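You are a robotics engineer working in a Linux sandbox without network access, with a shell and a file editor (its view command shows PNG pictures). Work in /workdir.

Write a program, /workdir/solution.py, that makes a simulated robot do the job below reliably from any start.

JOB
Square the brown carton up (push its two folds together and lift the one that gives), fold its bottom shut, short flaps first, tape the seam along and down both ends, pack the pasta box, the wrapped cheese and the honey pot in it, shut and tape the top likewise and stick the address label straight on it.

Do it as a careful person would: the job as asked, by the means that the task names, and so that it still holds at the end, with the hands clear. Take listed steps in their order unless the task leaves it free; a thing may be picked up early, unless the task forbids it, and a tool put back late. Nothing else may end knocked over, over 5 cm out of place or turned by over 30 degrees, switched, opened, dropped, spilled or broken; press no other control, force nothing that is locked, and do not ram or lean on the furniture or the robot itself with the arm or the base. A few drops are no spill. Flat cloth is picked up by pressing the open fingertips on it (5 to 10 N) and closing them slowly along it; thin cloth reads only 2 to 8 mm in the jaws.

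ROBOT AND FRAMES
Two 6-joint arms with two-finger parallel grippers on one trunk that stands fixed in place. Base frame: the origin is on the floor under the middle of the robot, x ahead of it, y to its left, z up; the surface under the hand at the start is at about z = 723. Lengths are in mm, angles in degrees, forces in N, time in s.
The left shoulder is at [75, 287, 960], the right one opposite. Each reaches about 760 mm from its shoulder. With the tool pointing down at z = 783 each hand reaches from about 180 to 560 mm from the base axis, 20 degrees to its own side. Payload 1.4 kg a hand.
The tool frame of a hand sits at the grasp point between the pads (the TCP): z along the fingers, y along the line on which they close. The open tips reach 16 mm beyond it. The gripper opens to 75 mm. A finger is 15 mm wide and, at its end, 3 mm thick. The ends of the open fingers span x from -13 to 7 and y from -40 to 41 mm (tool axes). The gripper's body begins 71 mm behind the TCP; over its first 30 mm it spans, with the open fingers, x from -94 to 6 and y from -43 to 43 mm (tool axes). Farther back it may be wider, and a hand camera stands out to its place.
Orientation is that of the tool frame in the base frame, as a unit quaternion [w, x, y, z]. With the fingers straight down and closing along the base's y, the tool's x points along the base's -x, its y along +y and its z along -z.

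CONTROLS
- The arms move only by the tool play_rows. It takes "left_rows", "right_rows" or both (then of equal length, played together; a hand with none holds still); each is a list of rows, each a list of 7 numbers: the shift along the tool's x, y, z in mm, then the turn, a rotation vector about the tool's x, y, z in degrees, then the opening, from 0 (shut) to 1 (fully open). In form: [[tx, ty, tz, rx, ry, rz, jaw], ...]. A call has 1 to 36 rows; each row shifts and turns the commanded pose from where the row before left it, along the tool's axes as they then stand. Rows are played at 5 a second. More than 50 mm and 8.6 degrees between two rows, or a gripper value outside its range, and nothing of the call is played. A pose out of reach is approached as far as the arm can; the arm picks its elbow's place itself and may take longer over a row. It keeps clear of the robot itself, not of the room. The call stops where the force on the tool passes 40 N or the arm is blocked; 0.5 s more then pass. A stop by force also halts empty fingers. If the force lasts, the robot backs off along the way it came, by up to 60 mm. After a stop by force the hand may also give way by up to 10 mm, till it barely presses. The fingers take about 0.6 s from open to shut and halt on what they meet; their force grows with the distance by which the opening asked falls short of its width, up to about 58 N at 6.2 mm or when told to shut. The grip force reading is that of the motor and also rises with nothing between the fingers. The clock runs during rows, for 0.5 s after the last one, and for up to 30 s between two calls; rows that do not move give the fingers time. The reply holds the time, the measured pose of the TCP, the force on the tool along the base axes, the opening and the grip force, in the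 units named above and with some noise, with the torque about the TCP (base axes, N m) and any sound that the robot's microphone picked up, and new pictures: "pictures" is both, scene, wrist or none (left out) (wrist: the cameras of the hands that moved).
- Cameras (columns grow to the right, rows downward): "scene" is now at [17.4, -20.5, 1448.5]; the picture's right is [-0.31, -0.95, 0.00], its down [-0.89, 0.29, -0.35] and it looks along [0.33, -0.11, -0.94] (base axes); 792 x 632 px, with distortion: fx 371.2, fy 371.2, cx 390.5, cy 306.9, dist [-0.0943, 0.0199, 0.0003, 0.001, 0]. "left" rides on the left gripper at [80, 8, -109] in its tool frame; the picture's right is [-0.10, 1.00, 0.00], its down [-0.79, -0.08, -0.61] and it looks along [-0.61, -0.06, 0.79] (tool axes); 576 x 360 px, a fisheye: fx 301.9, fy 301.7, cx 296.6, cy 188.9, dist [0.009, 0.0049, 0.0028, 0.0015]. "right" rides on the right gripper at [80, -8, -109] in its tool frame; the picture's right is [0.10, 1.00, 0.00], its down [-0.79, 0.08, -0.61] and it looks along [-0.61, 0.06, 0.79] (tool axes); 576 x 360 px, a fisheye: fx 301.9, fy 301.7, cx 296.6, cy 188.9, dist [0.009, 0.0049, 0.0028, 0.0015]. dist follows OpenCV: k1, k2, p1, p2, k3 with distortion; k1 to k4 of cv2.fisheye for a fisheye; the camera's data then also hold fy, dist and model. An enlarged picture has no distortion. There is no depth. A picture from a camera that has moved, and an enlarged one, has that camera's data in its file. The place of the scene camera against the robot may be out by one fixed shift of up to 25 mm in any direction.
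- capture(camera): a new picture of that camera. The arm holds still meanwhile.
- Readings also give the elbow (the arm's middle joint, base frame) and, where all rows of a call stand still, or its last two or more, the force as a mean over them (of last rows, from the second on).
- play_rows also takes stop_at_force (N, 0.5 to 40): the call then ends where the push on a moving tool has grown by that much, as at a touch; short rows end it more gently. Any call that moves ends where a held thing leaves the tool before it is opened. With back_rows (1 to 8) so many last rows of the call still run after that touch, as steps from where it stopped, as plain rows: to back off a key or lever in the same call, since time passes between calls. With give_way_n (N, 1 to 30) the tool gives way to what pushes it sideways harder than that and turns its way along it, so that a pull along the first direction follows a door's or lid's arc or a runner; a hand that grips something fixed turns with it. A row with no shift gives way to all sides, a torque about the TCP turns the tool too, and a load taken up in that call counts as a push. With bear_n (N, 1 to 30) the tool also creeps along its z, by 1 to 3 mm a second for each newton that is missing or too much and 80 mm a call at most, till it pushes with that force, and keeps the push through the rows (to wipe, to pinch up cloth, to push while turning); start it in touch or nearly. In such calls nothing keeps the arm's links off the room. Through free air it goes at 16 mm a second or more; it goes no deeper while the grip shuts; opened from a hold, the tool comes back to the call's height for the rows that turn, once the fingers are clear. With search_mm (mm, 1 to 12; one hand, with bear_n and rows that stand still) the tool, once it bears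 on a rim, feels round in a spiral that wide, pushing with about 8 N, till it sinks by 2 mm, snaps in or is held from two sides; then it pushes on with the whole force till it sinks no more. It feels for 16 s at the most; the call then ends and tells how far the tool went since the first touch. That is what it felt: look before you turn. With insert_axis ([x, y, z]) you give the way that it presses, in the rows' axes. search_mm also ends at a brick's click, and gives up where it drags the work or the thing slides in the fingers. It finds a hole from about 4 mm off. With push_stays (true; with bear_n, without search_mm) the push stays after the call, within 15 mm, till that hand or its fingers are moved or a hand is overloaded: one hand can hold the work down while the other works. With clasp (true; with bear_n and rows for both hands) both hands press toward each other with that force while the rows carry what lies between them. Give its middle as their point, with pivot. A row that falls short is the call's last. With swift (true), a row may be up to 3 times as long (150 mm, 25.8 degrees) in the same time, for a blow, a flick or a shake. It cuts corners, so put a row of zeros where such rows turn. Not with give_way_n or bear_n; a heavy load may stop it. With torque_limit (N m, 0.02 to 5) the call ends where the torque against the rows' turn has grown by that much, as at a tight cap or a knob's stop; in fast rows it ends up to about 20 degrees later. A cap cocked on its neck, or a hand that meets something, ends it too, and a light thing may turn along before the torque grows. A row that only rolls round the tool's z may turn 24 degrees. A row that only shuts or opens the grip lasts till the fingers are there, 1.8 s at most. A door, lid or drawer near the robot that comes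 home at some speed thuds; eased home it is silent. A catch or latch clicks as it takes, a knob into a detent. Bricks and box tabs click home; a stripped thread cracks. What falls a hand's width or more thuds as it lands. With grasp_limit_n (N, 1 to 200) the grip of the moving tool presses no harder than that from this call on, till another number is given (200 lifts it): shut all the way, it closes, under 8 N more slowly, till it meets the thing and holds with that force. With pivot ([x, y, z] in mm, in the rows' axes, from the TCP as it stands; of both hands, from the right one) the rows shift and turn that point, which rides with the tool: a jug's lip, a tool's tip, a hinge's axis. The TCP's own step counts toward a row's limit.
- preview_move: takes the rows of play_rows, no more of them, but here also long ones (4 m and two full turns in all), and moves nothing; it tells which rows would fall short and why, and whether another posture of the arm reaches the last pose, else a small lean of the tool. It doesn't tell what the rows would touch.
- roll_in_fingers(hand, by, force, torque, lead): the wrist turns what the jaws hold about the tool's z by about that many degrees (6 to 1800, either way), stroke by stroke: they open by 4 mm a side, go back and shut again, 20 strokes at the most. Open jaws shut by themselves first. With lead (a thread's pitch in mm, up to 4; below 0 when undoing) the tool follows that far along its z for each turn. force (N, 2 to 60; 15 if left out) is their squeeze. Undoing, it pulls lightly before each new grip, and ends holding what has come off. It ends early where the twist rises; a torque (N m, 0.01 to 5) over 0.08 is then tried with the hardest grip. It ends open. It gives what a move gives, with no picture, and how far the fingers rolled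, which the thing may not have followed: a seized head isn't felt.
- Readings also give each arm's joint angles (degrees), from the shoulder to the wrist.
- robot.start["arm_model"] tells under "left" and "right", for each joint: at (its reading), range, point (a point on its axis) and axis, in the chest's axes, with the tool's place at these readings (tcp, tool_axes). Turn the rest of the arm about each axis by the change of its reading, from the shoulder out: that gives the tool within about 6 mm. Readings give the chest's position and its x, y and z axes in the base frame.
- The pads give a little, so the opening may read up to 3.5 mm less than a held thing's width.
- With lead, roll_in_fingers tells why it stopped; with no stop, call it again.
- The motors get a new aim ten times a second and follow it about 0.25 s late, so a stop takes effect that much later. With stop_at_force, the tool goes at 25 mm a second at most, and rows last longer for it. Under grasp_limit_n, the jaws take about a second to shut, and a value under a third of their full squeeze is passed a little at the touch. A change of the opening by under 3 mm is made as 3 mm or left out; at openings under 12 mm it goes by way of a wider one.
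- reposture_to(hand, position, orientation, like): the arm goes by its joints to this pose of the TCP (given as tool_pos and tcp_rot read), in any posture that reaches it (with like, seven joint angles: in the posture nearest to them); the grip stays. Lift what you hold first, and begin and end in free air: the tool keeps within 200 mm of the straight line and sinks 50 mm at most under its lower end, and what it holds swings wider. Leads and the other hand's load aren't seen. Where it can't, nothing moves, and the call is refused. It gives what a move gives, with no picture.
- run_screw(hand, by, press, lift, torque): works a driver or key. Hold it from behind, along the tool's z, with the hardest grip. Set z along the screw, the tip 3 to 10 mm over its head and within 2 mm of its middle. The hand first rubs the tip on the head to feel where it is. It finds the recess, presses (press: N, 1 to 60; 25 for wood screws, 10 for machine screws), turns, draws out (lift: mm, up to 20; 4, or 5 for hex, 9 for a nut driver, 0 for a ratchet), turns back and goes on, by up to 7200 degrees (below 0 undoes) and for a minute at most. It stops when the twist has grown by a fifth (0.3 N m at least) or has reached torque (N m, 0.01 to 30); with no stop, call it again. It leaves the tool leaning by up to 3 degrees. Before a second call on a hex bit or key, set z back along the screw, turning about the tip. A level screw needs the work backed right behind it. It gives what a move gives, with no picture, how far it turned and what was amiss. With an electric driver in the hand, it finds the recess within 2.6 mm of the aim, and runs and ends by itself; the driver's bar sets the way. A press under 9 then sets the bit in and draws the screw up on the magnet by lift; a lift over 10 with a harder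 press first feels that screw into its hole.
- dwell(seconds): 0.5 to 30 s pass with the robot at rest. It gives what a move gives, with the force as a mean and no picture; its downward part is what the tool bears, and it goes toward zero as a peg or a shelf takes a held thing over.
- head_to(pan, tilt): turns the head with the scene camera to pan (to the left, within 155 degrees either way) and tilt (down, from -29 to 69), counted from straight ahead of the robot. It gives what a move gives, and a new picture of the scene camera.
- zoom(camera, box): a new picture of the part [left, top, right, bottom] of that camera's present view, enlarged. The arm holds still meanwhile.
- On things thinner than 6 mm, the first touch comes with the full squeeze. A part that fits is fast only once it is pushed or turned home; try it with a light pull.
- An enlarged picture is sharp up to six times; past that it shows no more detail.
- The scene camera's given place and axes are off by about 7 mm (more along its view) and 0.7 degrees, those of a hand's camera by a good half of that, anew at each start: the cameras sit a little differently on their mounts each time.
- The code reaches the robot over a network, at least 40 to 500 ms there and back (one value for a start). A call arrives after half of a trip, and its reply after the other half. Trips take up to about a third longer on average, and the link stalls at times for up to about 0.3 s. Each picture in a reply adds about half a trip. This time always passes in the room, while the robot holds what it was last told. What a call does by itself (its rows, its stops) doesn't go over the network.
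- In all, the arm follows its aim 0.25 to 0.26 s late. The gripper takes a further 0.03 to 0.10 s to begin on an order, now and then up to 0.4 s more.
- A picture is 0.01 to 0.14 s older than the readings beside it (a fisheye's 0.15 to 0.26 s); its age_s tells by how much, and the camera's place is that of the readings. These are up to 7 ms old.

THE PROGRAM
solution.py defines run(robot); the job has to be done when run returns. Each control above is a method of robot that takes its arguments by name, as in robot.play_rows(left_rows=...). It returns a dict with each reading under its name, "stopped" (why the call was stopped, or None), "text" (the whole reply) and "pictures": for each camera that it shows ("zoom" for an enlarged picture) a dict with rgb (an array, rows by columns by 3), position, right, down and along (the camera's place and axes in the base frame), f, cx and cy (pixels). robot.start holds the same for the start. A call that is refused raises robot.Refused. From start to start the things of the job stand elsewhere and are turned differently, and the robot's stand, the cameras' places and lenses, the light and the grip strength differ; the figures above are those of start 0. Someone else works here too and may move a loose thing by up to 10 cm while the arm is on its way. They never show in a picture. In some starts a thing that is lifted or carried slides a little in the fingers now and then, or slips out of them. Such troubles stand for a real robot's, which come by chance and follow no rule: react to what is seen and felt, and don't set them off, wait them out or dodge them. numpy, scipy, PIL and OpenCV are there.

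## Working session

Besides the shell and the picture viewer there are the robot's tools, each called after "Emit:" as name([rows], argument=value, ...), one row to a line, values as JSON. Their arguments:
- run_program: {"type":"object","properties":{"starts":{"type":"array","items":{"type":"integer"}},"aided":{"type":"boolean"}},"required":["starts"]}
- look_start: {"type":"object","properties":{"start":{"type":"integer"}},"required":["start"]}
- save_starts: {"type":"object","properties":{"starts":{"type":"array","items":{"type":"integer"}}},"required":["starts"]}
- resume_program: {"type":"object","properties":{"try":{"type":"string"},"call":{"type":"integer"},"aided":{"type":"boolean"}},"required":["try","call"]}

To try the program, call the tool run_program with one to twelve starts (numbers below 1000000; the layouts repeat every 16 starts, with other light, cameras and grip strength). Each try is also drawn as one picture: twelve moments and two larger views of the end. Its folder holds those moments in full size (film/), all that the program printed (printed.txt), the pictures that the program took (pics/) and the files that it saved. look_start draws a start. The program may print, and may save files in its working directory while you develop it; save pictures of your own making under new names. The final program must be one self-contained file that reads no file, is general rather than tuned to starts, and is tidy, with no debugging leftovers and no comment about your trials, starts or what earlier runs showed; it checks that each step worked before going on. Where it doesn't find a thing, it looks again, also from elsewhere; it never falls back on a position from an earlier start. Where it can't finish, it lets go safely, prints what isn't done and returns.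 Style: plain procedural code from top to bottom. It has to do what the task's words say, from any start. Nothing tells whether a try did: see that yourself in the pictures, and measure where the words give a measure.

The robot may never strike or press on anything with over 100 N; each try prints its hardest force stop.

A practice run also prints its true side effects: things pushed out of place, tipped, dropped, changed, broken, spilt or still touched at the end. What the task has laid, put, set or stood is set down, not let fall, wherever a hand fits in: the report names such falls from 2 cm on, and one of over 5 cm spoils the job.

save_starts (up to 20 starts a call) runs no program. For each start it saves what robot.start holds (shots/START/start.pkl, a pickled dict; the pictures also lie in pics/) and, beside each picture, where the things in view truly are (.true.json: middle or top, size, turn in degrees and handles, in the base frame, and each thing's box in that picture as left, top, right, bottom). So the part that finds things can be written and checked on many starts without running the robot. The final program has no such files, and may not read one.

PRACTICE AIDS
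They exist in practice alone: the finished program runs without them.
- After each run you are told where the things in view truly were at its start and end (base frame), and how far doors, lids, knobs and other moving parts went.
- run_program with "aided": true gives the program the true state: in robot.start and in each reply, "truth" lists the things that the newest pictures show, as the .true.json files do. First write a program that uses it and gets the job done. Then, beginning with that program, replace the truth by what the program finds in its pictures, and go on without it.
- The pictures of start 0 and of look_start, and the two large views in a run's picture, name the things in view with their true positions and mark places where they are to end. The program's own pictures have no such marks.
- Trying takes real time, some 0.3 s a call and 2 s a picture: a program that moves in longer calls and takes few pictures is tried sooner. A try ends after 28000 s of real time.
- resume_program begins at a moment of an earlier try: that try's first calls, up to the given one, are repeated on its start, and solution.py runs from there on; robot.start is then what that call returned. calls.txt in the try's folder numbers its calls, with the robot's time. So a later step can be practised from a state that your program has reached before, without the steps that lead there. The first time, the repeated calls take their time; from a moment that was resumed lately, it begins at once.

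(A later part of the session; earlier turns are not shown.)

```bash
cd /workdir && cat src/h_turn.py src/i_flaps.py src/k_flip.py src/m_top.py
```

```text
# ---------------------------------------------------------------- turning the carton

PINCH = vec(3, 0, 16)
SHUT = (92, 92, 90, 90)


def flap_grip(hand, carton, flap, offset, slant):
    """A pinch on a flap, in the carton's own frame. The fingers come slanting from the hand's side."""
    middle, own, half = boards(carton)[flap]
    out, along, _ = own.T
    inward = along * np.sign(-SIDE[hand] * along[1])
    axes = frame(inward * sin(slant) - out * cos(slant), np.cross(out, inward))
    place = middle + out * (half[0] - 28) + inward * offset
    return carton["axes"].T @ (place - carton["middle"]), carton["axes"].T @ axes


def gripping(carton, grip, up=0, jaw=0):
    return way(carton["middle"] + carton["axes"] @ grip[0] + Z * up, carton["axes"] @ grip[1], jaw, PINCH)


def moved(carton, place, axes):
    """The carton at another place, turned by the given axes."""
    return carton_at(place, axes @ carton["axes"], carton["upper"], carton["lower"], carton["shear"])


def drawn_back(point, distance, up=0, **changes):
    return shifted(point, Z * up - point["axes"][:, 2] * distance, **changes)


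def camera_room(hand, carton, point):
    """How far the hand's camera stays from the carton."""
    camera = carried(hand_balls(hand, 0)[:3], point["place"] - point["axes"] @ point["at"], point["axes"])
    return gap_to_solids(camera, boards(carton).values())


def tumble_ways(carton, flap, place, yaw, hand, offset, slant, dip):
    """Way points for standing a lying carton on its far end: to reach its flap, to pinch it, to carry it and to leave it."""
    grip, middle = flap_grip(hand, carton, flap, offset, slant), carton["middle"]
    old_yaw = heading(boards(carton)[flap][1][:, 0]) + 180
    ahead, across = turn(Z * old_yaw)[:, :2].T
    edge = vec(*middle[:2], MAT_Z) + ahead * max(ahead @ (m - middle) + np.abs(ahead @ a) @ half for m, a, half in boards(carton).values())

    def tilted(angle):
        return moved(carton, edge + turn(across * angle) @ (middle - edge), turn(across * angle))

    dipped = gripping(tilted(dip), grip)["axes"]
    pinch = [{**gripping(tilted(dip * part), grip, jaw=jaw), "axes": dipped} for part, jaw in ((0, 50), (0.5, 20), (0.7, 0))]
    poses = [moved(carton, tilted(dip)["middle"] + (place - tilted(dip)["middle"]) * min(1, 1.3 * t),
                   turn(Z * wrapped(yaw - old_yaw) * t) @ turn(across * (dip + (90 - dip) * t))) for t in np.linspace(0, 1, 6)]
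    carry, end = [gripping(pose, grip, 30) for pose in poses], gripping(poses[-1], grip)
    leave = [{**end, "jaw": 30}, drawn_back(end, 25, 40, jaw=30), drawn_back(end, 60, 45, jaw=30)]
    return [drawn_back(pinch[0], 75), pinch[0]], pinch[1:], carry + [end], leave


def tumble(carton, flap, place, yaw):
    """Takes a lying carton by the flap at its upper near edge and stands it on its far end; tells whether it held."""
    def worth(choice):
        reach, pinch, carry, leave = tumble_ways(carton, flap, place, yaw, *choice)
        held = gripping(carton, flap_grip(choice[0], carton, flap, *choice[1:3]))
        return min(ease(choice[0], reach + pinch + carry + leave, surroundings()), camera_room(choice[0], carton, held))

    edge = boards(carton)[flap][2][1] - 117
    choice, value = choose([(hand, offset - edge, slant, dip) for dip in (15, 25, 35) for slant in (60, 70, 50)
                            for offset in (-10, -35, -60) for hand in SIDE], worth, 8)
    #D print('  tumble', choice, round(value))
    if value < 0:
        raise Trouble("the carton's flap is out of reach")
    hand = choice[0]
    reach, pinch, carry, leave = tumble_ways(carton, flap, place, yaw, *choice)
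    travel(hand, reach[0])
    if has_moved(carton):
        return False
    settle(hand, within=2)
    move({hand: reach[1:]}, mm=12)
    move({hand: pinch}, mm=6, deg=3, grasp_limit_n=30, rest=0.6)
    held = read_gap(hand) > 0.8
    #D tell('pinch', read_gap(hand), off(hand)); shot('pinch', where(hand), 130)
    if held:
        move({hand: carry[:-1]}, mm=15, deg=4, rest=0.6)
        settle(hand, within=3)
        #D tell('carried', read_gap(hand), off(hand))
        move({hand: carry[-1:]}, mm=5, rest=0.4)
        move({hand: leave[:1]}, rest=0.6)
        move({hand: leave[1:]}, mm=15)
    else:
        move({hand: reach[::-1]}, mm=12)
    return held


def stand_up():
    """Stands the carton up, bottom uppermost, with a short flap toward each hand."""
    place = vec(np.clip(WORLD["mat"][0] - 50, 420, 440), np.clip(0, WORLD["mat"][1] - 80, WORLD["mat"][1] + 80), 0)
    for _ in range(3):
        tube = WORLD["carton"]
        if tumble(tube, (LEFT, -1), place, 0):
            look_at_carton(carton_at(place, turn(Z * 90), shear=-tube["shear"]), shear=4)
            return
        tube = look_at_carton()
        if norm((tube["middle"] - tube_station()["base"])[:2]) > 35:
            lean_tube(carry_tube(take_tube(tube)), 100)
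    raise Trouble("the carton's flap is not caught")


def true_up():
    """Twists the standing carton square by its short flaps."""
    def holding(hand, pitch, shear, up, jaw):
        middle, own, half = boards(carton)[FAR if hand == "left" else NEAR, 1]
        return way(middle + own[:, 0] * (half[0] - 28) + Z * up, pointing(hand, pitch, yaw=yaw_of(carton) - 90 - shear), jaw, PINCH)

    def move_both(*steps, **options):
        move({hand: [holding(hand, pitch, *step) for step in steps] for hand in SIDE}, **options)

    beyond = 0
    for _ in range(4):
        carton = WORLD["carton"]
        shear = carton["shear"]
        if abs(shear) < 2.5:
            return
        beyond -= 0.5 * shear
        pitch = choose((14, 20, 26, 32), lambda pitch: min(ease(hand, [holding(hand, pitch, shear, 55, 40)]) for hand in SIDE), 4)[0]
        for hand in SIDE:
            travel(hand, holding(hand, pitch, shear, 55, 40), rest=0)
        if not has_moved(carton):
            settle(*SIDE, within=2)
            move_both((shear, 0, 40), mm=12, rest=0.4)
            move_both((shear, 0, 0), grasp_limit_n=30, rest=0.8)
            move_both((shear, 7, 0), (beyond, 7, 0), mm=4, deg=2, rest=3)
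            #D tell('twist', beyond, read_gap('left'), read_gap('right'), off('left'), off('right'))
            move_both((0, 7, 0), (0, 0, 0), mm=4, deg=2, rest=0.4)
            move_both((0, 0, 30), rest=0.6)
            move_both((0, 55, 30), mm=14)
        look_at_carton({**carton, "shear": shear / 2}, shear=4)


def swing_round(place, yaw):
    """Lifts the standing carton by a long flap and sets it down at a place, with its seam at a heading."""
    carton = WORLD["carton"]
    poses = [moved(carton, carton["middle"] + (place - carton["middle"]) * t, turn(Z * 1.04 * (yaw - yaw_of(carton)) * t)) for t in np.linspace(0, 1, 6)]

    def ways(offset, slant):
        grip = flap_grip("right", carton, (RIGHT, 1), offset, slant)
        first, last = gripping(carton, grip, jaw=40), gripping(poses[-1], grip, jaw=30)
        return [drawn_back(first, 50, 35), first], [gripping(pose, grip, 20) for pose in poses], [last, drawn_back(last, 50, 45)]

    choice, value = choose([(offset, slant) for slant in (60, 50, 40) for offset in (-10, -35)], lambda c: ease("right", sum(ways(*c), [])))
    #D print('  swing', choice, round(value))
    reach, carry, leave = ways(*choice)
    travel("right", reach[0])
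    if not has_moved(carton):
        settle("right", within=2)
        move({"right": reach[1:]}, mm=14)
        move({"right": [aim("right", jaw=0)]}, grasp_limit_n=30, rest=0.6)
        #D tell('pinch', read_gap('right'), off('right'))
        if read_gap("right") > 0.8:
            move({"right": carry}, mm=15, deg=4, rest=0.6)
            settle("right", within=2)
            move({"right": [{**leave[0], "jaw": 0}]}, mm=5, rest=0.4)
            WORLD["carton"] = poses[-1]
        move({"right": [aim("right", jaw=30)]}, rest=0.6)
        move({"right": [drawn_back(aim("right"), 50, 45)]}, mm=15)
    look_at_carton()


def bring_to(place, yaw):
    """Moves the standing carton till it is at a place, with its seam at a heading."""
    for leeway in (1, 1, 1.5, 2.5):
        carton = WORLD["carton"]
        if norm((carton["middle"] - place)[:2]) < 12 * leeway and abs(yaw_of(carton) - yaw) < 3.5 * leeway:
            return
        swing_round(place, yaw)
    raise Trouble("the carton does not get to its place")


def taping_spot():
    """The place and heading at which the carton is shut: there the arm can hold the tape gun nearly upright at its far end."""
    x, y, _ = WORLD["mat"]
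    place = vec(np.clip(x - 88, 406, 422), np.clip(y + 45, -25, 30), 0)
    return place, 13.5 + place[1] / 12
# ---------------------------------------------------------------- folding flaps

def flap_way(carton, side, angle, radius, axes, newtons=0, along=0, sense=1):
    """The shut fingers on an upper flap that stands at an angle, at a radius from its crease.

    With a sense of 1 they push it shut, from outside; with -1 they push it open.
    """
    _, inward, direction, _ = wall(carton, side)
    out, face = Z * cos(angle) + inward * sin(angle), sense * (inward * cos(angle) - Z * sin(angle))
    corner = TIP + vec(8, 3, 0) * np.tanh(4 * face @ axes)
    return way(hinge(carton, side) + direction * along + out * radius - face * BOARD / 2, axes, 0, corner, face * newtons)


def note_flap(side, angle):
    upper = WORLD["carton"]["upper"].copy()
    upper[side] = angle
    WORLD["carton"] = {**WORLD["carton"], "upper": upper}


def reach_flaps(sides, finger):
    """Brings each hand behind its flap; tells whether the carton is still there. finger(hand, side, angle) gives the way points."""
    starts = {hand: finger(hand, side, min(WORLD["carton"]["upper"][side] - 22, 20)) for hand, side in sides.items()}
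    for hand, start in starts.items():
        travel(hand, shifted(start, 45 * Z + 20 * SIDE[hand] * Y, axes=turn(-12 * SIDE[hand] * X) @ start["axes"]), rest=0)
    if has_moved(WORLD["carton"]):
        return False
    move({hand: [start] for hand, start in starts.items()}, rest=0.6)
    settle(*sides, within=2.5)
    return True


def angle_at_finger(hand, side):
    arm = where(hand, aim(hand)["at"]) - hinge(WORLD["carton"], side)
    return wrapped(heading((arm[2], arm @ wall(WORLD["carton"], side)[1])) - 90) + 90


def fold_flaps(sides, finger, last):
    """Folds flaps stage by stage, and no farther if one sticks; gives the angle that they have come to."""
    angles = np.arange(last, min(WORLD["carton"]["upper"][side] for side in sides.values()) - 20, -8)[::-1]
    for stage in np.array_split(angles, len(angles) // 4 + 1):
        move({hand: [finger(hand, side, angle) for angle in stage] for hand, side in sides.items()}, mm=12, rest=0.2)
        #D print('    fold', stage[-1], *[(off(hand), round(angle_at_finger(hand, side))) for hand, side in sides.items()])
        if min(angle_at_finger(hand, side) for hand, side in sides.items()) < stage[-1] - 24:
            break
    for side in sides.values():
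        note_flap(side, stage[-1])
    #D tell('fold', sides, last)
    return stage[-1]


def leave_flaps(sides, finger):
    back = {hand: [shifted(finger(hand, side, angle), push=0 * Z) for angle in np.linspace(WORLD["carton"]["upper"][side], 40, 7)]
            for hand, side in sides.items()}
    move({hand: points + [shifted(points[-1], 45 * Z + 25 * SIDE[hand] * Y)] for hand, points in back.items()}, mm=15)


def crease(sides, finger, last, seconds):
    """Folds flaps, one for each hand, and holds them till their creases have set."""
    if reach_flaps(sides, finger):
        if fold_flaps(sides, finger, last) == last:
            wait(seconds)
        leave_flaps(sides, finger)


def fold_short_flaps():
    """Folds the short flaps far in, so that they spring back no farther than level."""
    def finger(hand, side, angle):
        axes = pointing(hand, 12, np.interp(angle, (10, 80, 115, 155), (5, 30, 30, 15)), -90, yaw_of(WORLD["carton"]) - 90)
        radius = np.interp(angle, (-20, 20, 70, 115, 150), (62, 58, 70, 61, 54))
        return flap_way(WORLD["carton"], side, angle, radius, axes, np.interp(angle, (-10, 40), (0, 4)))

    for _ in range(3):
        crease({"left": FAR, "right": NEAR}, finger, 160, 22)
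        carton = look_at_carton({**WORLD["carton"], "upper": vec(90, 90, 0, 0)}, flaps=(35, 35, 5, 5))
        if carton["upper"][:2].min() > 82:
            return
    raise Trouble("the short flaps do not stay down")


def long_finger(hand, side, angle):
    axes = pointing(hand, 16 - 6 * SIDE[hand], np.interp(angle, (10, 75), (35, 45)), -20, yaw_of(WORLD["carton"]))
    return flap_way(WORLD["carton"], side, angle, np.interp(angle, (-20, 60), (66, 62)), axes, np.interp(angle, (0, 60), (0, 4)))


def fold_long_flaps():
    for _ in range(3):
        crease({"left": LEFT, "right": RIGHT}, long_finger, 90, 18)
        carton = look_at_carton({**WORLD["carton"], "upper": vec(92, 92, 52, 52)}, flaps=(3, 3, 22, 22))
        if carton["upper"][2:].min() > 42:
            return
    raise Trouble("the long flaps do not fold")


def fold_bottom():
    true_up()
    fold_short_flaps()
    bring_to(*taping_spot())
    fold_long_flaps()
# ---------------------------------------------------------------- turning the carton over

def fork_ways(grip, yaw, pitch, squeeze=0, out=0):
    """Both open hands on the carton's long walls, each with the tip of its outer finger; grip lies between these tips."""
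    ways = {}
    for hand, s in SIDE.items():
        outward, axes = s * turn(Z * yaw) @ Y, turn(Z * yaw) @ turn(-Y * pitch) @ pointing(hand, 0, 30)
        ways[hand] = way(grip + outward * ((WIDTH + BOARD) / 2 + out), axes, JAW_SPAN, vec(0, s * JAW_SPAN / 2, 16), -squeeze * outward)
    return ways


def move_forks(*steps, **options):
    move({hand: [fork_ways(*step)[hand] for step in steps] for hand in SIDE}, **options)


def stand_on_end(carton):
    """Lifts the carton by its near end, so that it swings down between the fingertips, and sets it on its far end."""
    yaw, seam = yaw_of(carton), carton["axes"][:, 0]
    grip = carton["middle"] - 95 * seam
    end = moved(carton, vec(510, np.clip(grip[1], -20, 40)), turn(Y * 90) @ turn(-Z * yaw))
    down = end["middle"] + 95 * Z
    for hand, point in fork_ways(grip - 30 * seam + 95 * Z, yaw, 45, 0, 45).items():
        travel(hand, point, rest=0)
    if has_moved(carton):
        return end
    move_forks((grip - 15 * seam + 30 * Z, yaw, 58, 0, 26), (grip, yaw, 62, 0, 22), (grip, yaw, 62, 0, 8), mm=14, rest=0.6)
    settle(*SIDE, within=2)
    move_forks((grip, yaw, 62, 12), mm=6, rest=0.4)
    #D tell('fork', off('left'), off('right'))
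    arc = [down + vec(reach - 131, 0, np.sqrt(255 ** 2 - reach ** 2) - 219) for reach in (15, 50, 80, 105, 131)]
    move_forks((arc[0] + 18 * Z, yaw, 45, 12), (arc[0] + 18 * Z, 0, 12, 12), mm=10, deg=3, rest=0.6)
    #D tell('air', off('left'), off('right'))
    move_forks(*[(place, 0, 15, 12) for place in arc], mm=7, rest=0.4)
    #D tell('down', off('left'), off('right'))
    move_forks((down, 0, 15), (down, 0, 15, 0, 20), mm=6)
    move_forks((down + vec(-15, 0, 55), 0, 23, 0, 25), (down + vec(-80, 0, 75), 0, 25, 0, 110))
    return end


def turn_over():
    """Turns the carton from its open flaps onto its taped bottom, by way of its far end."""
    place, yaw = taping_spot()
    for _ in range(5):
        carton = WORLD["carton"]
        if carton["axes"][2, 2] > 0.7:
            look_at_carton(stand_on_end(carton), flaps=1, or_else=[carton])
        elif tumble(carton, (NEAR, -1), place, yaw):
            if look_at_carton(carton_at(place, turn(Z * yaw), lower=SHUT), or_else=[carton])["lower"][0]:
                return bring_to(place, yaw)
        else:
            look_at_carton(flaps=1)
    raise Trouble("the carton does not turn over")
# ---------------------------------------------------------------- shutting the top

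def fold_near_flap():
    """The near flap has room in front of the goods to be folded far in, so that it stays down."""
    def finger(hand, side, angle):
        radius = np.interp(angle, (-20, 25, 60, 120, 150), (64, 58, 60, 58, 54))
        axes = pointing(hand, np.interp(angle, (110, 155), (14, 8)), 8, 0, yaw_of(WORLD["carton"]))
        return flap_way(WORLD["carton"], side, angle, radius, axes, np.interp(angle, (-10, 40), (0, 4)))

    for _ in range(3):
        before = WORLD["carton"]["upper"]
        crease({"right": NEAR}, finger, 158, 22)
        if look_at_carton({**WORLD["carton"], "upper": vec(before[FAR], 90, *before[2:])}, flaps=(5, 35, 6, 6))["upper"][NEAR] > 82:
            return
    raise Trouble("the near flap does not stay down")


def top_finger(hand, side, angle):
    if side != FAR:
        return long_finger(hand, side, angle)
    axes = pointing(hand, np.interp(angle, (-10, 90), (42, 18)), np.interp(angle, (20, 80), (22, 10)), 0, yaw_of(WORLD["carton"]))
    return flap_way(WORLD["carton"], side, angle, np.interp(angle, (-20, 40), (70, 58)), axes, np.interp(angle, (-10, 40), (0, 4)), -33)


def fold_top():
    """The goods keep the far flap from being folded far in, so one hand holds it down till a long flap lies on it."""
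    fold_near_flap()
    for _ in range(3):
        if reach_flaps({"right": FAR, "left": LEFT}, top_finger):
            fold_flaps({"right": FAR}, top_finger, 96)
            wait(8)
            fold_flaps({"left": LEFT}, top_finger, 90)
            move({"right": [aim("right", 25 * Z, push=0 * Z), shifted(top_finger("right", FAR, 30), 60 * Z - 50 * X, push=0 * Z)]}, mm=15)
            if reach_flaps({"right": RIGHT}, top_finger):
                fold_flaps({"right": RIGHT}, top_finger, 90)
                wait(18)
                leave_flaps({"right": RIGHT}, top_finger)
            leave_flaps({"left": LEFT}, top_finger)
        if look_at_carton({**WORLD["carton"], "upper": vec(88, 92, 52, 52)}, flaps=(8, 3, 22, 22))["upper"][2:].min() > 42:
            return
    raise Trouble("the top flaps do not fold")
```

```bash
cd /workdir && cat src/j_tape.py src/n_label.py
```

```text
# ---------------------------------------------------------------- taping

GUN_BALLS = np.array([(x, 0, 29, 19) for x in (-48, -16, 16, 48)] + [(80, -5, 29, 25), (200, -18, 29, 32), (226, -26, 29, 28)]
                     + [(*ROLL + 30 * vec(cos(a), sin(a), 0), 31) for a in range(0, 360, 60)], float)
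WALL_REACH, PLATE_SLANT = LENGTH / 2 + BOARD / 2 + ROLLER_RADIUS, 8
HUB = np.array([(ROLL[0], y, 57) for y in (4, 8, 12, 16)])


def hold_gun(place, axes):
    """Notes the pose that the tape gun has in the right hand."""
    ARM["right"]["load"] = {"weight": 4.5, "middle": place + axes @ vec(95, 12, 29), "balls": carried(GUN_BALLS, place, axes), "pose": (place, axes)}


def hub_tilt():
    """The gun's tilt about the line of the jaws, from where the hand's camera sees the roll's red hub between the fingers."""
    picture, (place, axes), (origin, own) = hand_picture("right"), pose_of("right"), WORLD["grasp"]["pose"]
    tilts = np.arange(-10, 20, 0.25)
    points = np.array([place + (origin + HUB @ own.T) @ (axes @ turn(Y * tilt)).T for tilt in tilts])
    red = mean_seen(pixel_values(picture, (picture["light"] @ vec(1, -2, 1))[None], 0, points), 0)
    red = np.convolve(red - np.median(red), np.hanning(15) / 7, "same")
    #D save('inhand', picture, points[red.argmax()]); print('  inhand', tilts[red.argmax()] + 0.01, '%.2f' % red.max(), read_gap('right'), true_grasp())
    return tilts[red.argmax()] if red.max() > 0.12 else None


def check_gun():
    """Allows for what the gun has turned in the fingers."""
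    if read_gap("right") < 12:
        raise Slip("the tape gun has slipped out of the fingers")
    grasp, tilt = WORLD["grasp"], hub_tilt()
    if None not in (tilt, grasp["tilt"]):
        hold_gun(*(turn(Y * (tilt - grasp["tilt"])) @ part for part in grasp["pose"]))


def over_gun(point, up):
    """A way point above the gun's place; close to the robot it lies a little ahead, too."""
    return shifted(point, up * Z + X * np.clip(340 - WORLD["gun's place"]["place"][0], 0, 25))


def handle_way(gun):
    return way(gun["place"] + gun["axes"] @ vec(40, 0, 26), pointing("right", 30, yaw=gun["yaw"]), 55, TCP)


def take_gun():
    for _ in range(4):
        gun = find_thing("tape gun")
        travel("right", shifted(handle_way(gun), 65 * Z), rest=1.2)
        gun = confirmed("right", "tape gun")
        if not gun:
            continue
        grasp = handle_way(gun)
        move({"right": [shifted(grasp, 40 * Z), grasp]}, mm=12, rest=0.6)
        settle("right", within=1.5)
        move({"right": [aim("right", jaw=0)]}, grasp_limit_n=200, rest=0.8)
        if abs(read_gap("right") - 22) < 5:
            place, axes = pose_of("right")
            hold_gun(axes.T @ (gun["place"] - place), axes.T @ gun["axes"])
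            found = WORLD["things"].pop("tape gun")
            if norm(found["place"] - WORLD.setdefault("gun's place", found)["place"]) > 28:
                WORLD["gun's place"] = found
            WORLD["grasp"] = {"pose": ARM["right"]["load"]["pose"]}
            WORLD["grasp"]["tilt"] = hub_tilt()
            move({"right": [aim("right", 10 * Z), over_gun(aim("right"), 130)]}, mm=10, rest=1.2)
            return check_gun()
        move({"right": [aim("right", jaw=60)]}, rest=0.6)
        move({"right": [aim("right", 90 * Z)]})
    raise Trouble("the tape gun is not caught")


def put_gun_back():
    gun, (origin, own) = WORLD["gun's place"], ARM["right"]["load"]["pose"]
    lying = way(gun["place"], gun["axes"] @ own.T, 0, origin)
    travel("right", over_gun(lying, 110))
    move({"right": [shifted(lying, 16 * Z)]}, mm=12, rest=0.6)
    settle("right", within=2)
    move({"right": [lying]}, mm=4)
    ARM["right"]["load"], WORLD["things"]["tape gun"] = None, gun
    move({"right": [aim("right")]}, rest=0.4)
    #D print('  gun down', off('right'), force('right'))
    move({"right": [aim("right", jaw=55)]}, rest=0.6)
    move({"right": [aim("right", 50 * Z), over_gun(aim("right"), 110)]}, mm=15)


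def on_top(carton, along, aside=0, up=0):
    return carton["middle"] + carton["axes"] @ vec(along, aside, HEIGHT / 2 + BOARD / 2 + up)


def roller_way(carton, along, up, lean, ahead=0, down=0):
    """The gun with its roller in the plane of the seam, leaning from upright, and pressing ahead and down."""
    seam, across, _ = carton["axes"].T
    gun = np.column_stack([seam * sin(lean) - Z * cos(lean), seam * cos(lean) + Z * sin(lean), -across])
    origin, own = ARM["right"]["load"]["pose"]
    return way(on_top(carton, along, WORLD["steer"], up), gun @ own.T, 0, origin + own @ ROLLER, seam * ahead - Z * down)


def least_lean(carton, along, up, ahead=0, down=0):
    """How nearly upright the arm can hold the gun there."""
    return choose(range(18, 49, 2), lambda lean: ease("right", [roller_way(carton, along, up, lean, ahead, down)]), 1)[0]


def roller_at(carton):
    """Where the roller is: along the seam, beside it and above the top."""
    return (where("right", aim("right")["at"]) - on_top(carton, 0)) @ carton["axes"]


def roll_to(carton, along, lean, **others):
    """Rolls the gun along the top, and steers against what it has strayed from the seam."""
    move({"right": [roller_way(carton, along, ROLLER_RADIUS, lean, 0, 8)], **others}, mm=5, deg=3)
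    WORLD["steer"] = np.clip(WORLD["steer"] - 0.6 * roller_at(carton)[1], -20, 20)
    #D roller('roll', along, lean)


def heard(sound):
    return sum(sound in one for one in LINK["heard"])


def hold_flaps(carton):
    """Presses both long flaps down with the open left fingers, near the carton's near end."""
    def ways(along, pitch):
        return [way(on_top(carton, along, 0, up), pointing("left", pitch, roll, 0, yaw_of(carton)), jaw, vec(7, 0, 16), -newtons * Z)
                for up, roll, jaw, newtons in ((75, 16, JAW_SPAN, 0), (22, 3, JAW_SPAN, 6), (6, 0, 44, 8), (0, 0, 44, 18))]

    path = ways(*choose([(along, pitch) for along in (-95, -80, -65) for pitch in (30, 22, 38)], lambda c: ease("left", ways(*c)), 4)[0])
    travel("left", path[0])
    settle("left", within=2)
    move({"left": path[1:]}, mm=7, rest=0.4)
    #D tell('hold', off('left'), force('left'), read_gap('left'))


def start_tape(carton):
    """Presses the tape's end low on the far wall, with the gun as upright as the arm reaches, and rolls up to the edge."""
    def upright(out, up, newtons=0):
        return roller_way(carton, WALL_REACH + out, up, least_lean(carton, WALL_REACH + out, up, -newtons), -newtons)

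    WORLD["steer"], hold = 0, aim("left")
    travel("right", roller_way(carton, 70, 75, 40), rest=0)
    move({"right": [upright(14, 30)]}, mm=14, deg=4, rest=0.6)
    for newtons, WORLD["steer"] in ((11, 0), (14, 0), (13, 8), (13, -8)):
        check_gun()
        before = heard("rip")
        deepest = min(42, ROLLER_RADIUS / np.tan(np.radians(least_lean(carton, WALL_REACH, -30, -newtons) - PLATE_SLANT)))
        move({"right": [upright(14, 0), upright(12, -deepest)]}, mm=8, deg=3, rest=0.6)
        settle("right", within=2)
        braced = {**hold, "push": hold["push"] + 0.7 * newtons * carton["axes"][:, 0]}
        for up, part in zip(np.linspace(-deepest, -4, 5), (1, 1, 1, 0.85, 0.7)):
            move({"left": [braced], "right": [upright(0, up, part * newtons)]}, mm=4, deg=3, rest=0.2)
            #D roller('wall', newtons, up, least_lean(carton, WALL_REACH, up, -newtons))
            if roller_at(carton)[2] > -8:
                break
        if heard("rip") > before:
            return
        move({"left": [hold] * 2, "right": [upright(10, -4), upright(14, 30)]}, mm=6)
    raise Trouble("the tape does not take on the carton's end")


def climb_edge(carton):
    """Rolls up over the far edge, and bears down only when the roller is over it."""
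    lean, hold = least_lean(carton, WALL_REACH, 12), aim("left")
    for up in (14, 20, 26, 32):
        move({"right": [roller_way(carton, WALL_REACH - 4, up - 4, lean, -5), roller_way(carton, 108, up, lean)]}, mm=4, deg=3, rest=0.4)
        #D roller('edge', up)
        if roller_at(carton)[0] < 118:
            return move({"left": [{**hold, "push": hold["push"] * Z}], "right": [roller_way(carton, 100, ROLLER_RADIUS, lean, 0, 8)]}, mm=4)
    raise Trouble("the roller does not get over the carton's edge")


def push_under_roller(carton):
    """The left fingertips push the carton ahead under the roller, to where the gun can get down its near end."""
    seam, across, _ = carton["axes"].T
    depth = min(75, on_top(carton, 0)[2] - MAT_Z - 55)
    start = way(on_top(carton, -LENGTH / 2 - BOARD / 2, 0, -depth), pointing("left", 30, 0, -90, yaw_of(carton)), 0)
    move({"left": [aim("left", 16 * Z, push=0 * Z), aim("left", 22 * Z - 45 * seam, push=0 * Z)]}, mm=12)
    travel("left", shifted(start, -16 * seam))
    roll_to(carton, 30, least_lean(carton, 30, ROLLER_RADIUS, 0, 8))
    settle("left", within=2)
    move({"left": [start, shifted(start, push=5 * seam)]}, mm=6)
    shift = seam * (515 - carton["middle"][0]) / seam[0]
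    ahead = moved(carton, carton["middle"] + shift, np.eye(3))
    roll_to(ahead, 0, least_lean(ahead, 0, ROLLER_RADIUS, 0, 8), left=[aim("left", shift, push=8 * seam - Z)])
    WORLD["carton"] = moved(carton, ahead["middle"] + seam * (seam @ lag("left")), np.eye(3))
    #D print('  pushed', off('left'), force('left'))
    move({"left": [aim("left", -20 * seam, push=0 * Z), aim("left", 60 * Z + 130 * across - 40 * seam, push=0 * Z)]}, mm=15)
    park("left")
    return track_carton(WORLD["carton"])


def hold_top(carton):
    """Holds the carton down with the left fingers, behind the roller and in line with its push."""
    def pressing(along, pitch, spin):
        return way(on_top(carton, along, 6), pointing("left", pitch, 35, spin, yaw_of(carton)), 0, TIP, -newtons * Z)

    room, newtons = room_for("left", 0), 12 if carton["lower"][0] else 17
    choice, value = choose([(along, pitch, spin) for along in (10, 25, 40) for pitch in (25, 15, 35) for spin in (-45, -70)],
                           lambda c: room(joints_at("left", shifted(pressing(*c), 35 * Z))), 25)
    hold = pressing(*choice)
    travel("left", shifted(hold, 40 * Z, push=0 * Z))
    settle("left", within=2)
    move({"left": [shifted(hold, 3 * Z, push=0 * Z), hold]}, mm=6)
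    #D print('  hold top', choice, value, off('left'), force('left'))


def roll_on(carton, along, goal, step):
    """Rolls on, step by step, till the roller has truly come to the goal; gives where it was sent for that."""
    while roller_at(carton)[0] > goal and along > goal - 30:
        along -= step
        roll_to(carton, along, 55)
    return along


def end_tape(carton, along):
    """Rolls off the near edge and down the wall, and tilts the gun till it cuts."""
    for along in np.arange(roll_on(carton, along, -105, 6) - 7, -165, -5):
        move({"right": [roller_way(carton, along, ROLLER_RADIUS, 55, 0, 4)]}, mm=3, rest=0.2)
        #D roller('corner', along)
        if roller_at(carton)[2] < -6:
            break
    move({"right": [roller_way(carton, -WALL_REACH - 4, -18, 57)]}, mm=4)
    cuts, hold = heard("snap"), aim("left")
    braced = {**hold, "push": hold["push"] - 9 * carton["axes"][:, 0]}
    for up in (-20, -32, -44, -56):
        move({"left": [braced], "right": [roller_way(carton, -WALL_REACH, up, 57, 12)]}, mm=4, rest=0.2)
        #D roller('wall', up)
    for lean in (44, 38, 32, 26):
        move({"right": [roller_way(carton, -WALL_REACH, -58, lean, 10)]}, mm=4, deg=2, rest=0.4)
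        #D roller('cut', lean)
        if heard("snap") > cuts:
            break
    move({"left": [hold] * 2, "right": [roller_way(carton, -WALL_REACH - 16, up, 42) for up in (-50, 0)]}, mm=10, deg=4)
    move({"right": [roller_way(carton, -WALL_REACH - 10, 45, 40)]}, mm=15)
    move({"left": [aim("left", 45 * Z, push=0 * Z)]}, mm=12)


def finish_strip(carton, start):
    """Rolls on from a place on the seam to low on the near end."""
    for along in np.arange(-60, start - 10, 35)[::-1]:
        roll_to(carton, along, np.interp(along, (-60, -25), (52, 44)))
    along, WORLD["laid"] = roll_on(carton, -60, -85, 14), -70
    hold_top(carton)
    check_gun()
    end_tape(track_carton(carton), along)
    WORLD["laid"] = -LENGTH / 2


def lay_strip():
    """Lays one strip from low on the far end over the seam to low on the near end."""
    hold_flaps(look_at_carton(flaps=(2, 2, 8, 8)))
    carton = track_carton({**WORLD["carton"], "upper": vec(*SHUT)})
    start_tape(carton)
    climb_edge(carton)
    for along in (78, 55):
        roll_to(carton, along, least_lean(carton, along, ROLLER_RADIUS, 0, 8))
    WORLD["laid"] = 45
    finish_strip(push_under_roller(carton), 0)


def patch_strip(start):
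    """Lays a second strip from a place on the seam on."""
    carton, WORLD["steer"] = look_at_carton(flaps=0), 0
    travel("right", roller_way(carton, start, 60, 46))
    move({"right": [roller_way(carton, start, ROLLER_RADIUS + 10, 46)]}, mm=10, rest=0.4)
    settle("right", within=2)
    move({"right": [roller_way(carton, start, ROLLER_RADIUS, 46, 0, 13)]}, mm=4, rest=0.6)
    finish_strip(carton, start)


def first_bare_spot(carton):
    """How far along the seam the tape is first missing, on the top or down the near end; nothing if it is whole."""
    picture = scene_picture(on_top(carton, 0, 0, -20), 190)
    spots = [(along, 0) for along in range(110, -111, -10)] + [(-(LENGTH + BOARD) / 2, -depth) for depth in range(10, 51, 5)]

    def contrast(along, up, s):
        inside, outside = (np.array([on_top(carton, along, s * aside, up) for aside in row]) for row in ((7, 12, 17), (35, 45, 55)))
        return colour_contrast(picture, vec(1, 0, -1), inside, outside)

    #D save('tape', picture); print('  tape', *['%.0f' % (100 * min(contrast(*spot, s) for s in (-1, 1))) for spot in spots[:23:2] + [(-124, -depth) for depth in range(10, 100, 8)]])
    return next((along for along, up in spots if min(contrast(along, up, s) for s in (-1, 1)) < 0.05), None)


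def tape_seam():
    bare, WORLD["laid"] = None, np.inf
    for _ in range(4):
        take_gun()
        if bare is None:
            lay_strip()
        else:
            patch_strip(np.clip(bare + 40, -40, 105))
        park("left")
        put_gun_back()
        bare = first_bare_spot(look_at_carton(flaps=0))
        if bare is None:
            return
    raise Trouble("the tape has not taken all along")


def tape_bottom():
    tape_seam()


def tape_top():
    tape_seam()
# ---------------------------------------------------------------- the label

LABEL_ASIDE, LABEL_GRIP = 38, -41


def label_way(place, axes, pitch, swing, jaw=0):
    """The left fingertips at a place, nearly level and one above the other, for a label that has these axes."""
    return way(place, axes @ pointing("left", pitch, 0, -90, swing), jaw)


def laying_ways(carton, pitch, swing):
    """The label's free end comes down first, and the rest is laid toward the robot."""
    return [label_way(on_top(carton, LABEL_GRIP + ahead, LABEL_ASIDE, up), carton["axes"], pitch, swing)
            for ahead, up in ((24, 95), (21, 58), (10, 36), (3, 19), (0, 6))]


def take_label():
    """Pinches the end of the label that juts from the feeder and peels it off; gives the hand's pitch and swing."""
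    def pinch(label, pitch, swing):
        return label_way(label["place"] + label["axes"] @ vec(LABEL_GRIP, 0, 74), label["axes"], pitch, swing, 30)

    def worth(choice):
        solids = surroundings(but="label") + list(boards(WORLD["carton"]).values()) + obstacles()[:1]
        return min(ease("left", [drawn_back(pinch(label, *choice), *back) for back in ((0, 0), (50, 0), (50, 70))], solids),
                   ease("left", laying_ways(WORLD["carton"], *choice)))

    for _ in range(4):
        label = find_thing("label")
        choice = choose([(pitch, swing) for swing in (0, 12, -12, 24, -24) for pitch in (68, 62)], worth, 8)[0]
        travel("left", drawn_back(pinch(label, *choice), 50), rest=1)
        now = locate_again(close_picture("label", label), "label", label, 15)
        #D print('  label', choice, '%.2f %.2f' % (now['share'], now['colour']), now['count'], now['place'] - label['place'])
        if now["count"] < 20 or now["share"] > 0.4 and norm(now["place"] - label["place"]) < 6:
            settle("left", within=1.5)
            move({"left": [pinch(label, *choice)]}, mm=8, rest=1)
            move({"left": [aim("left", jaw=0)]}, grasp_limit_n=20, rest=1)
            #D lab('shut')
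            move({"left": [aim("left", up * Z - back * label["axes"][:, 0]) for back, up in ((3, 15), (10, 35), (25, 60), (45, 95))]}, mm=6)
            balls = np.array([(x, 30, z, 24) for x in (-20, 20) for z in (50, 90)], float)
            ARM["left"]["load"] = {"weight": 0, "middle": TIP, "balls": balls}
            return choice
    raise Trouble("the label is not caught")


def lay_label(choice):
    travel("left", laying_ways(WORLD["carton"], *choice)[0])
    path = laying_ways(track_carton(WORLD["carton"]), *choice)
    move({"left": path[:1]}, rest=0.6)
    settle("left", within=1.5)
    move({"left": path[1:]}, mm=5, rest=0.4)
    ARM["left"]["load"] = None
    #D lab('lay')


def smooth_label():
    """Presses the label's far end down, draws the left finger out from under its near end, and strokes it flat."""
    carton, room = WORLD["carton"], room_for("right", 0)

    def finger(stance, along, aside=0, up=0, newtons=7):
        axes = pointing("right", *stance, yaw_of(carton))
        return way(on_top(carton, along, LABEL_ASIDE + aside, up), axes, 0, TIP + vec(8, 3, 0) * np.tanh(-4 * axes[2]), -newtons * Z * (up == 0))

    def worth(stance):
        reach = ease("right", [finger(stance, along, aside, up) for along in (-52, 52) for aside in (-25, 25) for up in (0, 40)], surroundings())
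        return min(reach, *(room(joints_at("right", finger(stance, along, 0, 30))) / 3 for along in (46, 24)))

    stance, value = choose([(pitch, roll, spin) for spin in (-90, 45) for roll in (50, 40, 30) for pitch in (20, 12, 28)], worth, 6)
    #D print('  stance', stance, value)
    travel("right", finger(stance, 46, 0, 40))
    settle("right", within=2)
    move({"right": [finger(stance, 46, 0, 3), finger(stance, 46), finger(stance, 26)]}, mm=5, rest=0.4)
    #D lab('press')
    move({"left": [aim("left", jaw=10)]}, rest=0.8)
    move({"left": [aim("left", -45 * carton["axes"][:, 0])]}, mm=5)
    move({"left": [drawn_back(aim("left"), 40, 40)]})
    park("left")
    move({"right": [finger(stance, -54), finger(stance, -54, 0, 20)]}, mm=6)
    for aside, start, end in ((25, 50, -54), (-25, 50, -54), (0, 10, 54)):
        move({"right": [finger(stance, start, aside, 20), finger(stance, start, aside, 3)]}, mm=14)
        move({"right": [finger(stance, start, aside), finger(stance, end, aside), finger(stance, end, aside, 20)]}, mm=7)
    move({"right": [aim("right", 50 * Z)]})


def stick_label():
    for _ in range(3):
        lay_label(take_label())
        smooth_label()
        carton = look_at_carton(flaps=0)
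        spot = on_top(carton, 0, LABEL_ASIDE)
        label = locate(scene_picture(spot, 170), "stuck label", spot, 44, yaw_of(carton) + np.arange(-20, 21, 4), 4, spot[2])
        #D print('  stuck', (label['place'] - spot) @ carton['axes'], label['yaw'] - yaw_of(carton), '%.2f %.2f' % (label['share'], label['colour'])); lab('done'); shot('end', spot, 190)
        if label["colour"] > 0.4:
            if abs(label["yaw"] - yaw_of(carton)) > 5:
                raise Trouble("the label is on, but askew")
            return
    raise Trouble("the label is not on the carton")
```

```bash
cd /workdir && cat dev/z_dev.py dev/mk.py dev/sum.py dev/ed.py dev/m.py
```

```text
# ================================================================ dev hooks
import pickle, time, traceback
np.set_printoptions(precision=1,suppress=True,linewidth=220)
_log=open('log.txt','w')
def _fmt(x): return '%.1f'%x if isinstance(x,(float,np.floating)) else str(x)
def print(*a): _log.write(' '.join(map(_fmt,a)).replace('np.float64','').replace('array','')+'\n'); _log.flush()
TRUTH={}; NCALL=[0]; SHOTS=[0]
_call=call
def call(name,**k):
    try: r=_call(name,**k)
    except Trouble as e: print('  REFUSED',NCALL[0],str(e)[:200]); raise
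    NCALL[0]+=1
    for e in r.get('truth') or []: TRUTH[e['name'].replace('brown carton ','')]=e
    t=[l for l in r['text'].split('\n') if not l.startswith(('clock','stops so','left_','right_','chest','head','pictures','left joints','right joints','truth','heard: rip'))]
    if name=='play_rows' and t and 'as much as was asked' not in t[0]: print('  TEXT',NCALL[0],' | '.join(t)[:160])
    return r
def T(n,k='centre'): return vec(*TRUTH[n][k])
def refresh(): call('capture',camera='scene')
def angles():
    g=lambda k:f"{TRUTH[k]['now']:.0f}" if k in TRUTH else '?'
    return 'wall '+g('left wall')+' B '+' '.join(g(f'{a} bottom flap') for a in('left','right','front','back'))+' T '+' '.join(g(f'{a} top flap') for a in('left','right','front','back'))
def true_carton():
    try:
        P=[T(f'{k} {e} flap','pivot') for k in('front','back') for e in('bottom','top')]; a=T('front bottom flap','axis')
        return '%s yaw %.0f'%(np.mean(P,0).round(),wrapped(heading(a),180))
    except KeyError: return '?'
def tell(tag,*a):
    if TRUTH: refresh()
    print(' ',tag,'#%d'%NCALL[0],*a,'|',true_carton(),angles())
def force(h): return vec(*LINK['reading'][h+'_ft_force']).round()
def off(h): return (where(h,aim(h)['at'])-aim(h)['place']).round()
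def save(name,pic,pts=None,solids=()):
    im=(255*(np.clip(np.exp(pic['light'])-12,0,255)/255)**0.8).astype(np.uint8)[:,:,::-1].copy()
    if pts is not None:
        for u,v in project(pic,pts[in_view(pic,pts,solids)]): cv2.circle(im,(int(u*8),int(v*8)),9,(0,255,255),-1,cv2.LINE_AA,3)
    cv2.imwrite('s%03d_%s.jpg'%(NCALL[0],name.replace(' ','')),im)
def shot(name,place=None,half=260):
    save(name,scene_picture(place if place is not None else WORLD['carton']['middle'] if WORLD['carton'] else WORLD['mat'],half))
def stash(name,**d):
    if 'picture' in d: d['picture']={k:v for k,v in d['picture'].items() if k not in('light','slopes')}
    pickle.dump(dict(d,truth=dict(TRUTH),call=NCALL[0]),open('d%03d_%s.pkl'%(NCALL[0],name.replace(' ','')),'wb'))
def mark(name):
    call('dwell',seconds=0.5)
    W={k:({a:b for a,b in v.items() if a not in('light','slopes')} if k=='view' else v) for k,v in WORLD.items()}
    pickle.dump(dict(ARM=ARM,WORLD=W,heard=LINK['heard'],T=TRUTH,n=NCALL[0],name=name,clock=LINK['reading']['clock']),open(f'mark_{name}.pkl','wb'))
    print('MARK',name,NCALL[0],'t',round(LINK['reading']['clock']))
def run(robot):
    begin(robot); steps=[s for s in STEPS]
    names=[s[1].__name__ for s in steps]; first=0
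    if STATES:
        seen={e['name'].replace('brown carton ',''):e for e in robot.start.get('truth') or []}
        STATE=min(STATES,key=lambda s:abs(s['clock']-robot.start['clock'])+sum(norm(vec(*e['centre'])-vec(*s['T'][n]['centre'])) for n,e in seen.items() if 'centre' in e and 'centre' in s['T'].get(n,{})))
        print('FROM',STATE['name'],STATE['n'])
        for h in SIDE: ARM[h].update(STATE['ARM'][h])
        WORLD.update(STATE['WORLD']); LINK['heard']=STATE['heard']; TRUTH.update(STATE['T']); NCALL[0]=STATE['n']
        if STATE['name'] in names: first=names.index(STATE['name'])+1
    todo=[globals()[n] for n in PLAN] if PLAN else [s[1] for s in steps[first:]]
    try:
        for step in todo:
            step(); mark(step.__name__)
            if step.__name__==LAST: break
        print('END')
        if step is stick_label: far_end()
    except Trouble as e:
        print('FAILED',step.__name__,NCALL[0],e)
        try: tell('fail'); shot('fail')
        except Exception: pass
    except Exception: print('CRASH',traceback.format_exc()[-700:])
    if not KEEP_HEAD: call('head_to',pan=150,tilt=0)
NAMES={'tape gun':'red tape gun','label':'address label'}
def seen_thing(name,t,n=1):
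    e=TRUTH.get(NAMES.get(name,name)); d='?'
    if e: d='%s %.0f'%((t['place']-vec(*(e['handles'][0] if 'gun' in name else e['centre'])))[:2].round(),wrapped(t['yaw']-e['yaw']-(90 if name=='label' else 0),180)*(name!='honey pot'))
    print('  saw',name[:7],n,t['place'][:2].round(),round(t['yaw']),'err',d,'%.2f %.2f'%(t['share'],t['colour']),t['count'])
def seen_carton(picture,guess,c,near,far,shear,flaps):
    e=carton_edges(c,bent_creases(guess)); save('carton',picture,e[0],e[2]); stash('carton',picture=picture,guess=guess,found=c,shear=shear,flaps=flaps)
    print('  carton #%d'%NCALL[0],c['middle'].round(),'yaw %.0f sh %.0f'%(yaw_of(c),c['shear']),c['upper'].round(),'%.2f %.2f'%(near['share'],far['share']),'|',true_carton(),angles())
def true_grasp():
    if 'red tape gun' not in TRUTH: return ''
    refresh(); e=TRUTH['red tape gun']; p,R=pose_of('right'); a,b=vec(*e['handles'][0]),vec(*e['centre'])
    return 'true',R.T@(a-p),R.T@(b-a)
def in_carton(name):
    try:
        P=[T(f'{k} {e} flap','pivot') for k in('front','back') for e in('bottom','top')]; yaw=wrapped(heading(T('front bottom flap','axis')),180); e=TRUTH[name]
        return 'true',((vec(*e['centre'])-np.mean(P,0))@turn(Z*yaw)).round(),round(wrapped(e['yaw']-yaw,180)),e.get('tilt')
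    except KeyError: return '?'

def roller(tag,*a):
    c=WORLD['carton']; t='?'
    if TRUTH:
        refresh(); e=TRUTH['red tape gun']; H=vec(*e['handles'][0]); d=unit(vec(*e['centre'])-H); G=pose_of('right')[1]@ARM['right']['load']['pose'][1]
        G=Rotation.from_rotvec(np.cross(G@unit(vec(93.4,17.5,0)),d)).as_matrix()@G; R=H+G@vec(235,-34,0)
        P=[T(f'{k} {e} flap','pivot') for k in('front','back') for e in('bottom','top')]; yaw=wrapped(heading(T('front bottom flap','axis')),180)
        t=((R-np.mean(P,0))@turn(Z*yaw)-53*Z).round()
    print(' ',tag,'#%d'%NCALL[0],*a,'read',roller_at(c).round(),'true',t,'rip',heard('rip'),heard('snap'),'|',true_carton(),angles()[5:])

def far_end():
    c=WORLD['carton']; P=on_top(c,124,0,-25); best=None
    for d in (150,120):
      for az in (30,45,60):
        for el in (20,35,50):
          for sp in range(-180,180,30):
            v=turn(Z*(yaw_of(c)+az))@vec(cos(el),0,sin(el))
            for tilt in (0,25):
              w=way(P+v*d,frame(-v,Z)@turn(Z*sp)@turn(Y*(38-tilt)),0,vec(80,8,-109)); e=ease('left',[w],obstacles())
              if e>6 and (best is None or (cos(az)*cos(el),e)>best[0]): best=((cos(az)*cos(el),e),w)
    if best: travel('left',best[1],rest=1); save('far',hand_picture('left')); park()
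def lab(tag):
    e='?'
    if TRUTH: refresh(); e=TRUTH['address label']; e=in_carton('address label'),e['foot_top_z']
    print(' ',tag,'#%d'%NCALL[0],e,'gap',read_gap('left'),read_gap('right'),off('left'),off('right'),force('right')); shot(tag,where('left')+40*X,110)
#!/usr/bin/env python3
"mk.py [final] [last=step] [from=try:mark] [plan=a,b] [with=file]: builds solution.py"
import sys,glob,pickle,base64,re
o=dict(a.split('=') if '=' in a else (a,1) for a in sys.argv[1:])
src=''.join(open(f).read().rstrip('\n')+'\n\n\n' for f in sorted(glob.glob('/workdir/src/[a-y]_*.py'))).rstrip('\n')+'\n'
if 'final' in o: out=re.sub(r'(?m)^ *#D .*\n','',src)
else:
    out=src.replace('#D ','')+open('/workdir/dev/z_dev.py').read()
    for w in filter(None,o.get('with','').split(',')): out+=open('/workdir/dev/%s.py'%w).read()
    st='None'
    if 'from' in o:
        st=''
        for one in o['from'].split(','):
            t,m=one.split(':'); f=glob.glob(f'/workdir/runs/{t}/mark_{m}.pkl')[0]; raw=open(f,'rb').read(); print(f.split('/')[3],'call',pickle.loads(raw)['n'])
            st+=f'pickle.loads(__import__("base64").b64decode({base64.b64encode(raw)!r})),'
    out+=f"\nSTATES={st}\nLAST={o.get('last')!r}\nPLAN={o['plan'].split(',') if 'plan' in o else None!r}\nKEEP_HEAD={'head' in o}\n"
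compile(out,'solution.py','exec'); open('/workdir/solution.py','w').write(out)
#!/usr/bin/env python3
"sum.py run: one compact report a start"
import sys,glob,re
for d in sorted(glob.glob(f'/workdir/runs/{sys.argv[1]}*'),key=lambda d:int(d.split('start')[1])):
    try: L=open(d+'/log.txt').read().split('\n')
    except OSError: continue
    o=[]
    for l in L:
        s=l.strip()
        if l.startswith('MARK'): w=s.split(); o.append('%s:%s'%(''.join(p[:2] for p in w[1].split('_')),w[2]))
        elif l.startswith('FROM'): o.append('('+s[5:]+')')
        elif l.startswith(('FAILED','CRASH','END','RETRY','Not done')) or 'Error' in l: o.append('\n    '+s[:150])
        elif s.startswith(('TEXT','REFUSED')) and not re.fullmatch(r'TEXT \d+ heard: (snap|rip|click)(, (snap|rip|click))*',s): o.append('['+re.sub(r'\s+',' ',s[5:])[:70]+']')
        elif s.startswith('tape '): v=list(map(int,s.split()[1:])); o.append('<%s|%s>'%(''.join('#' if x>5 else '.' for x in v[:12]),''.join('#' if x>5 else '.' for x in v[12:])))
        elif s.startswith('stuck'): o.append('{'+s[6:]+'}')
    print(d.split('/')[-1],*o)
def sub(p,a,b):
    p='/workdir/src/'+p if not p.startswith('/') else p; s=open(p).read(); assert s.count(a)>=1,(p,a[:60]); open(p,'w').write(s.replace(a,b))
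def between(p,a,b,new):
    p='/workdir/src/'+p if not p.startswith('/') else p; s=open(p).read(); i=s.index(a); j=s.index(b,i) if b else len(s); open(p,'w').write(s[:i]+new+s[j:])
#!/usr/bin/env python3
"m.py try pattern [cols] [width]: montage into /workdir/pics/m.png"
import sys,glob,os
from PIL import Image,ImageDraw
d=sorted(glob.glob(f'/workdir/runs/{sys.argv[1]}'))+sorted(glob.glob(f'/workdir/runs/{sys.argv[1]}*')); d=d[0]
fs=[f for p in sys.argv[2].split(',') for f in sorted(glob.glob(d+'/'+p))]
cols=int(sys.argv[3]) if len(sys.argv)>3 else 3; w=int(sys.argv[4]) if len(sys.argv)>4 else 500
if not fs: Image.new('RGB',(20,20)).save('/workdir/pics/m.png'); print('none'); sys.exit()
ims=[Image.open(f).convert('RGB') for f in fs]; ims=[i.resize((w,int(i.height*w/i.width)),Image.LANCZOS) for i in ims]
g=float(os.environ.get('G',0.75)); ims=[i.point(lambda v:int(255*(v/255)**g)) for i in ims]
rows=[ims[i:i+cols] for i in range(0,len(ims),cols)]; H=sum(max(i.height for i in r) for r in rows)
o=Image.new('RGB',(cols*w,H)); y=0; k=0
for r in rows:
    for j,i in enumerate(r):
        o.paste(i,(j*w,y)); ImageDraw.Draw(o).text((j*w+3,y+3),os.path.basename(fs[k])[:-4],fill=(255,255,0)); k+=1
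    y+=max(i.height for i in r)
o.save('/workdir/pics/m.png'); print(len(fs),o.size)
```

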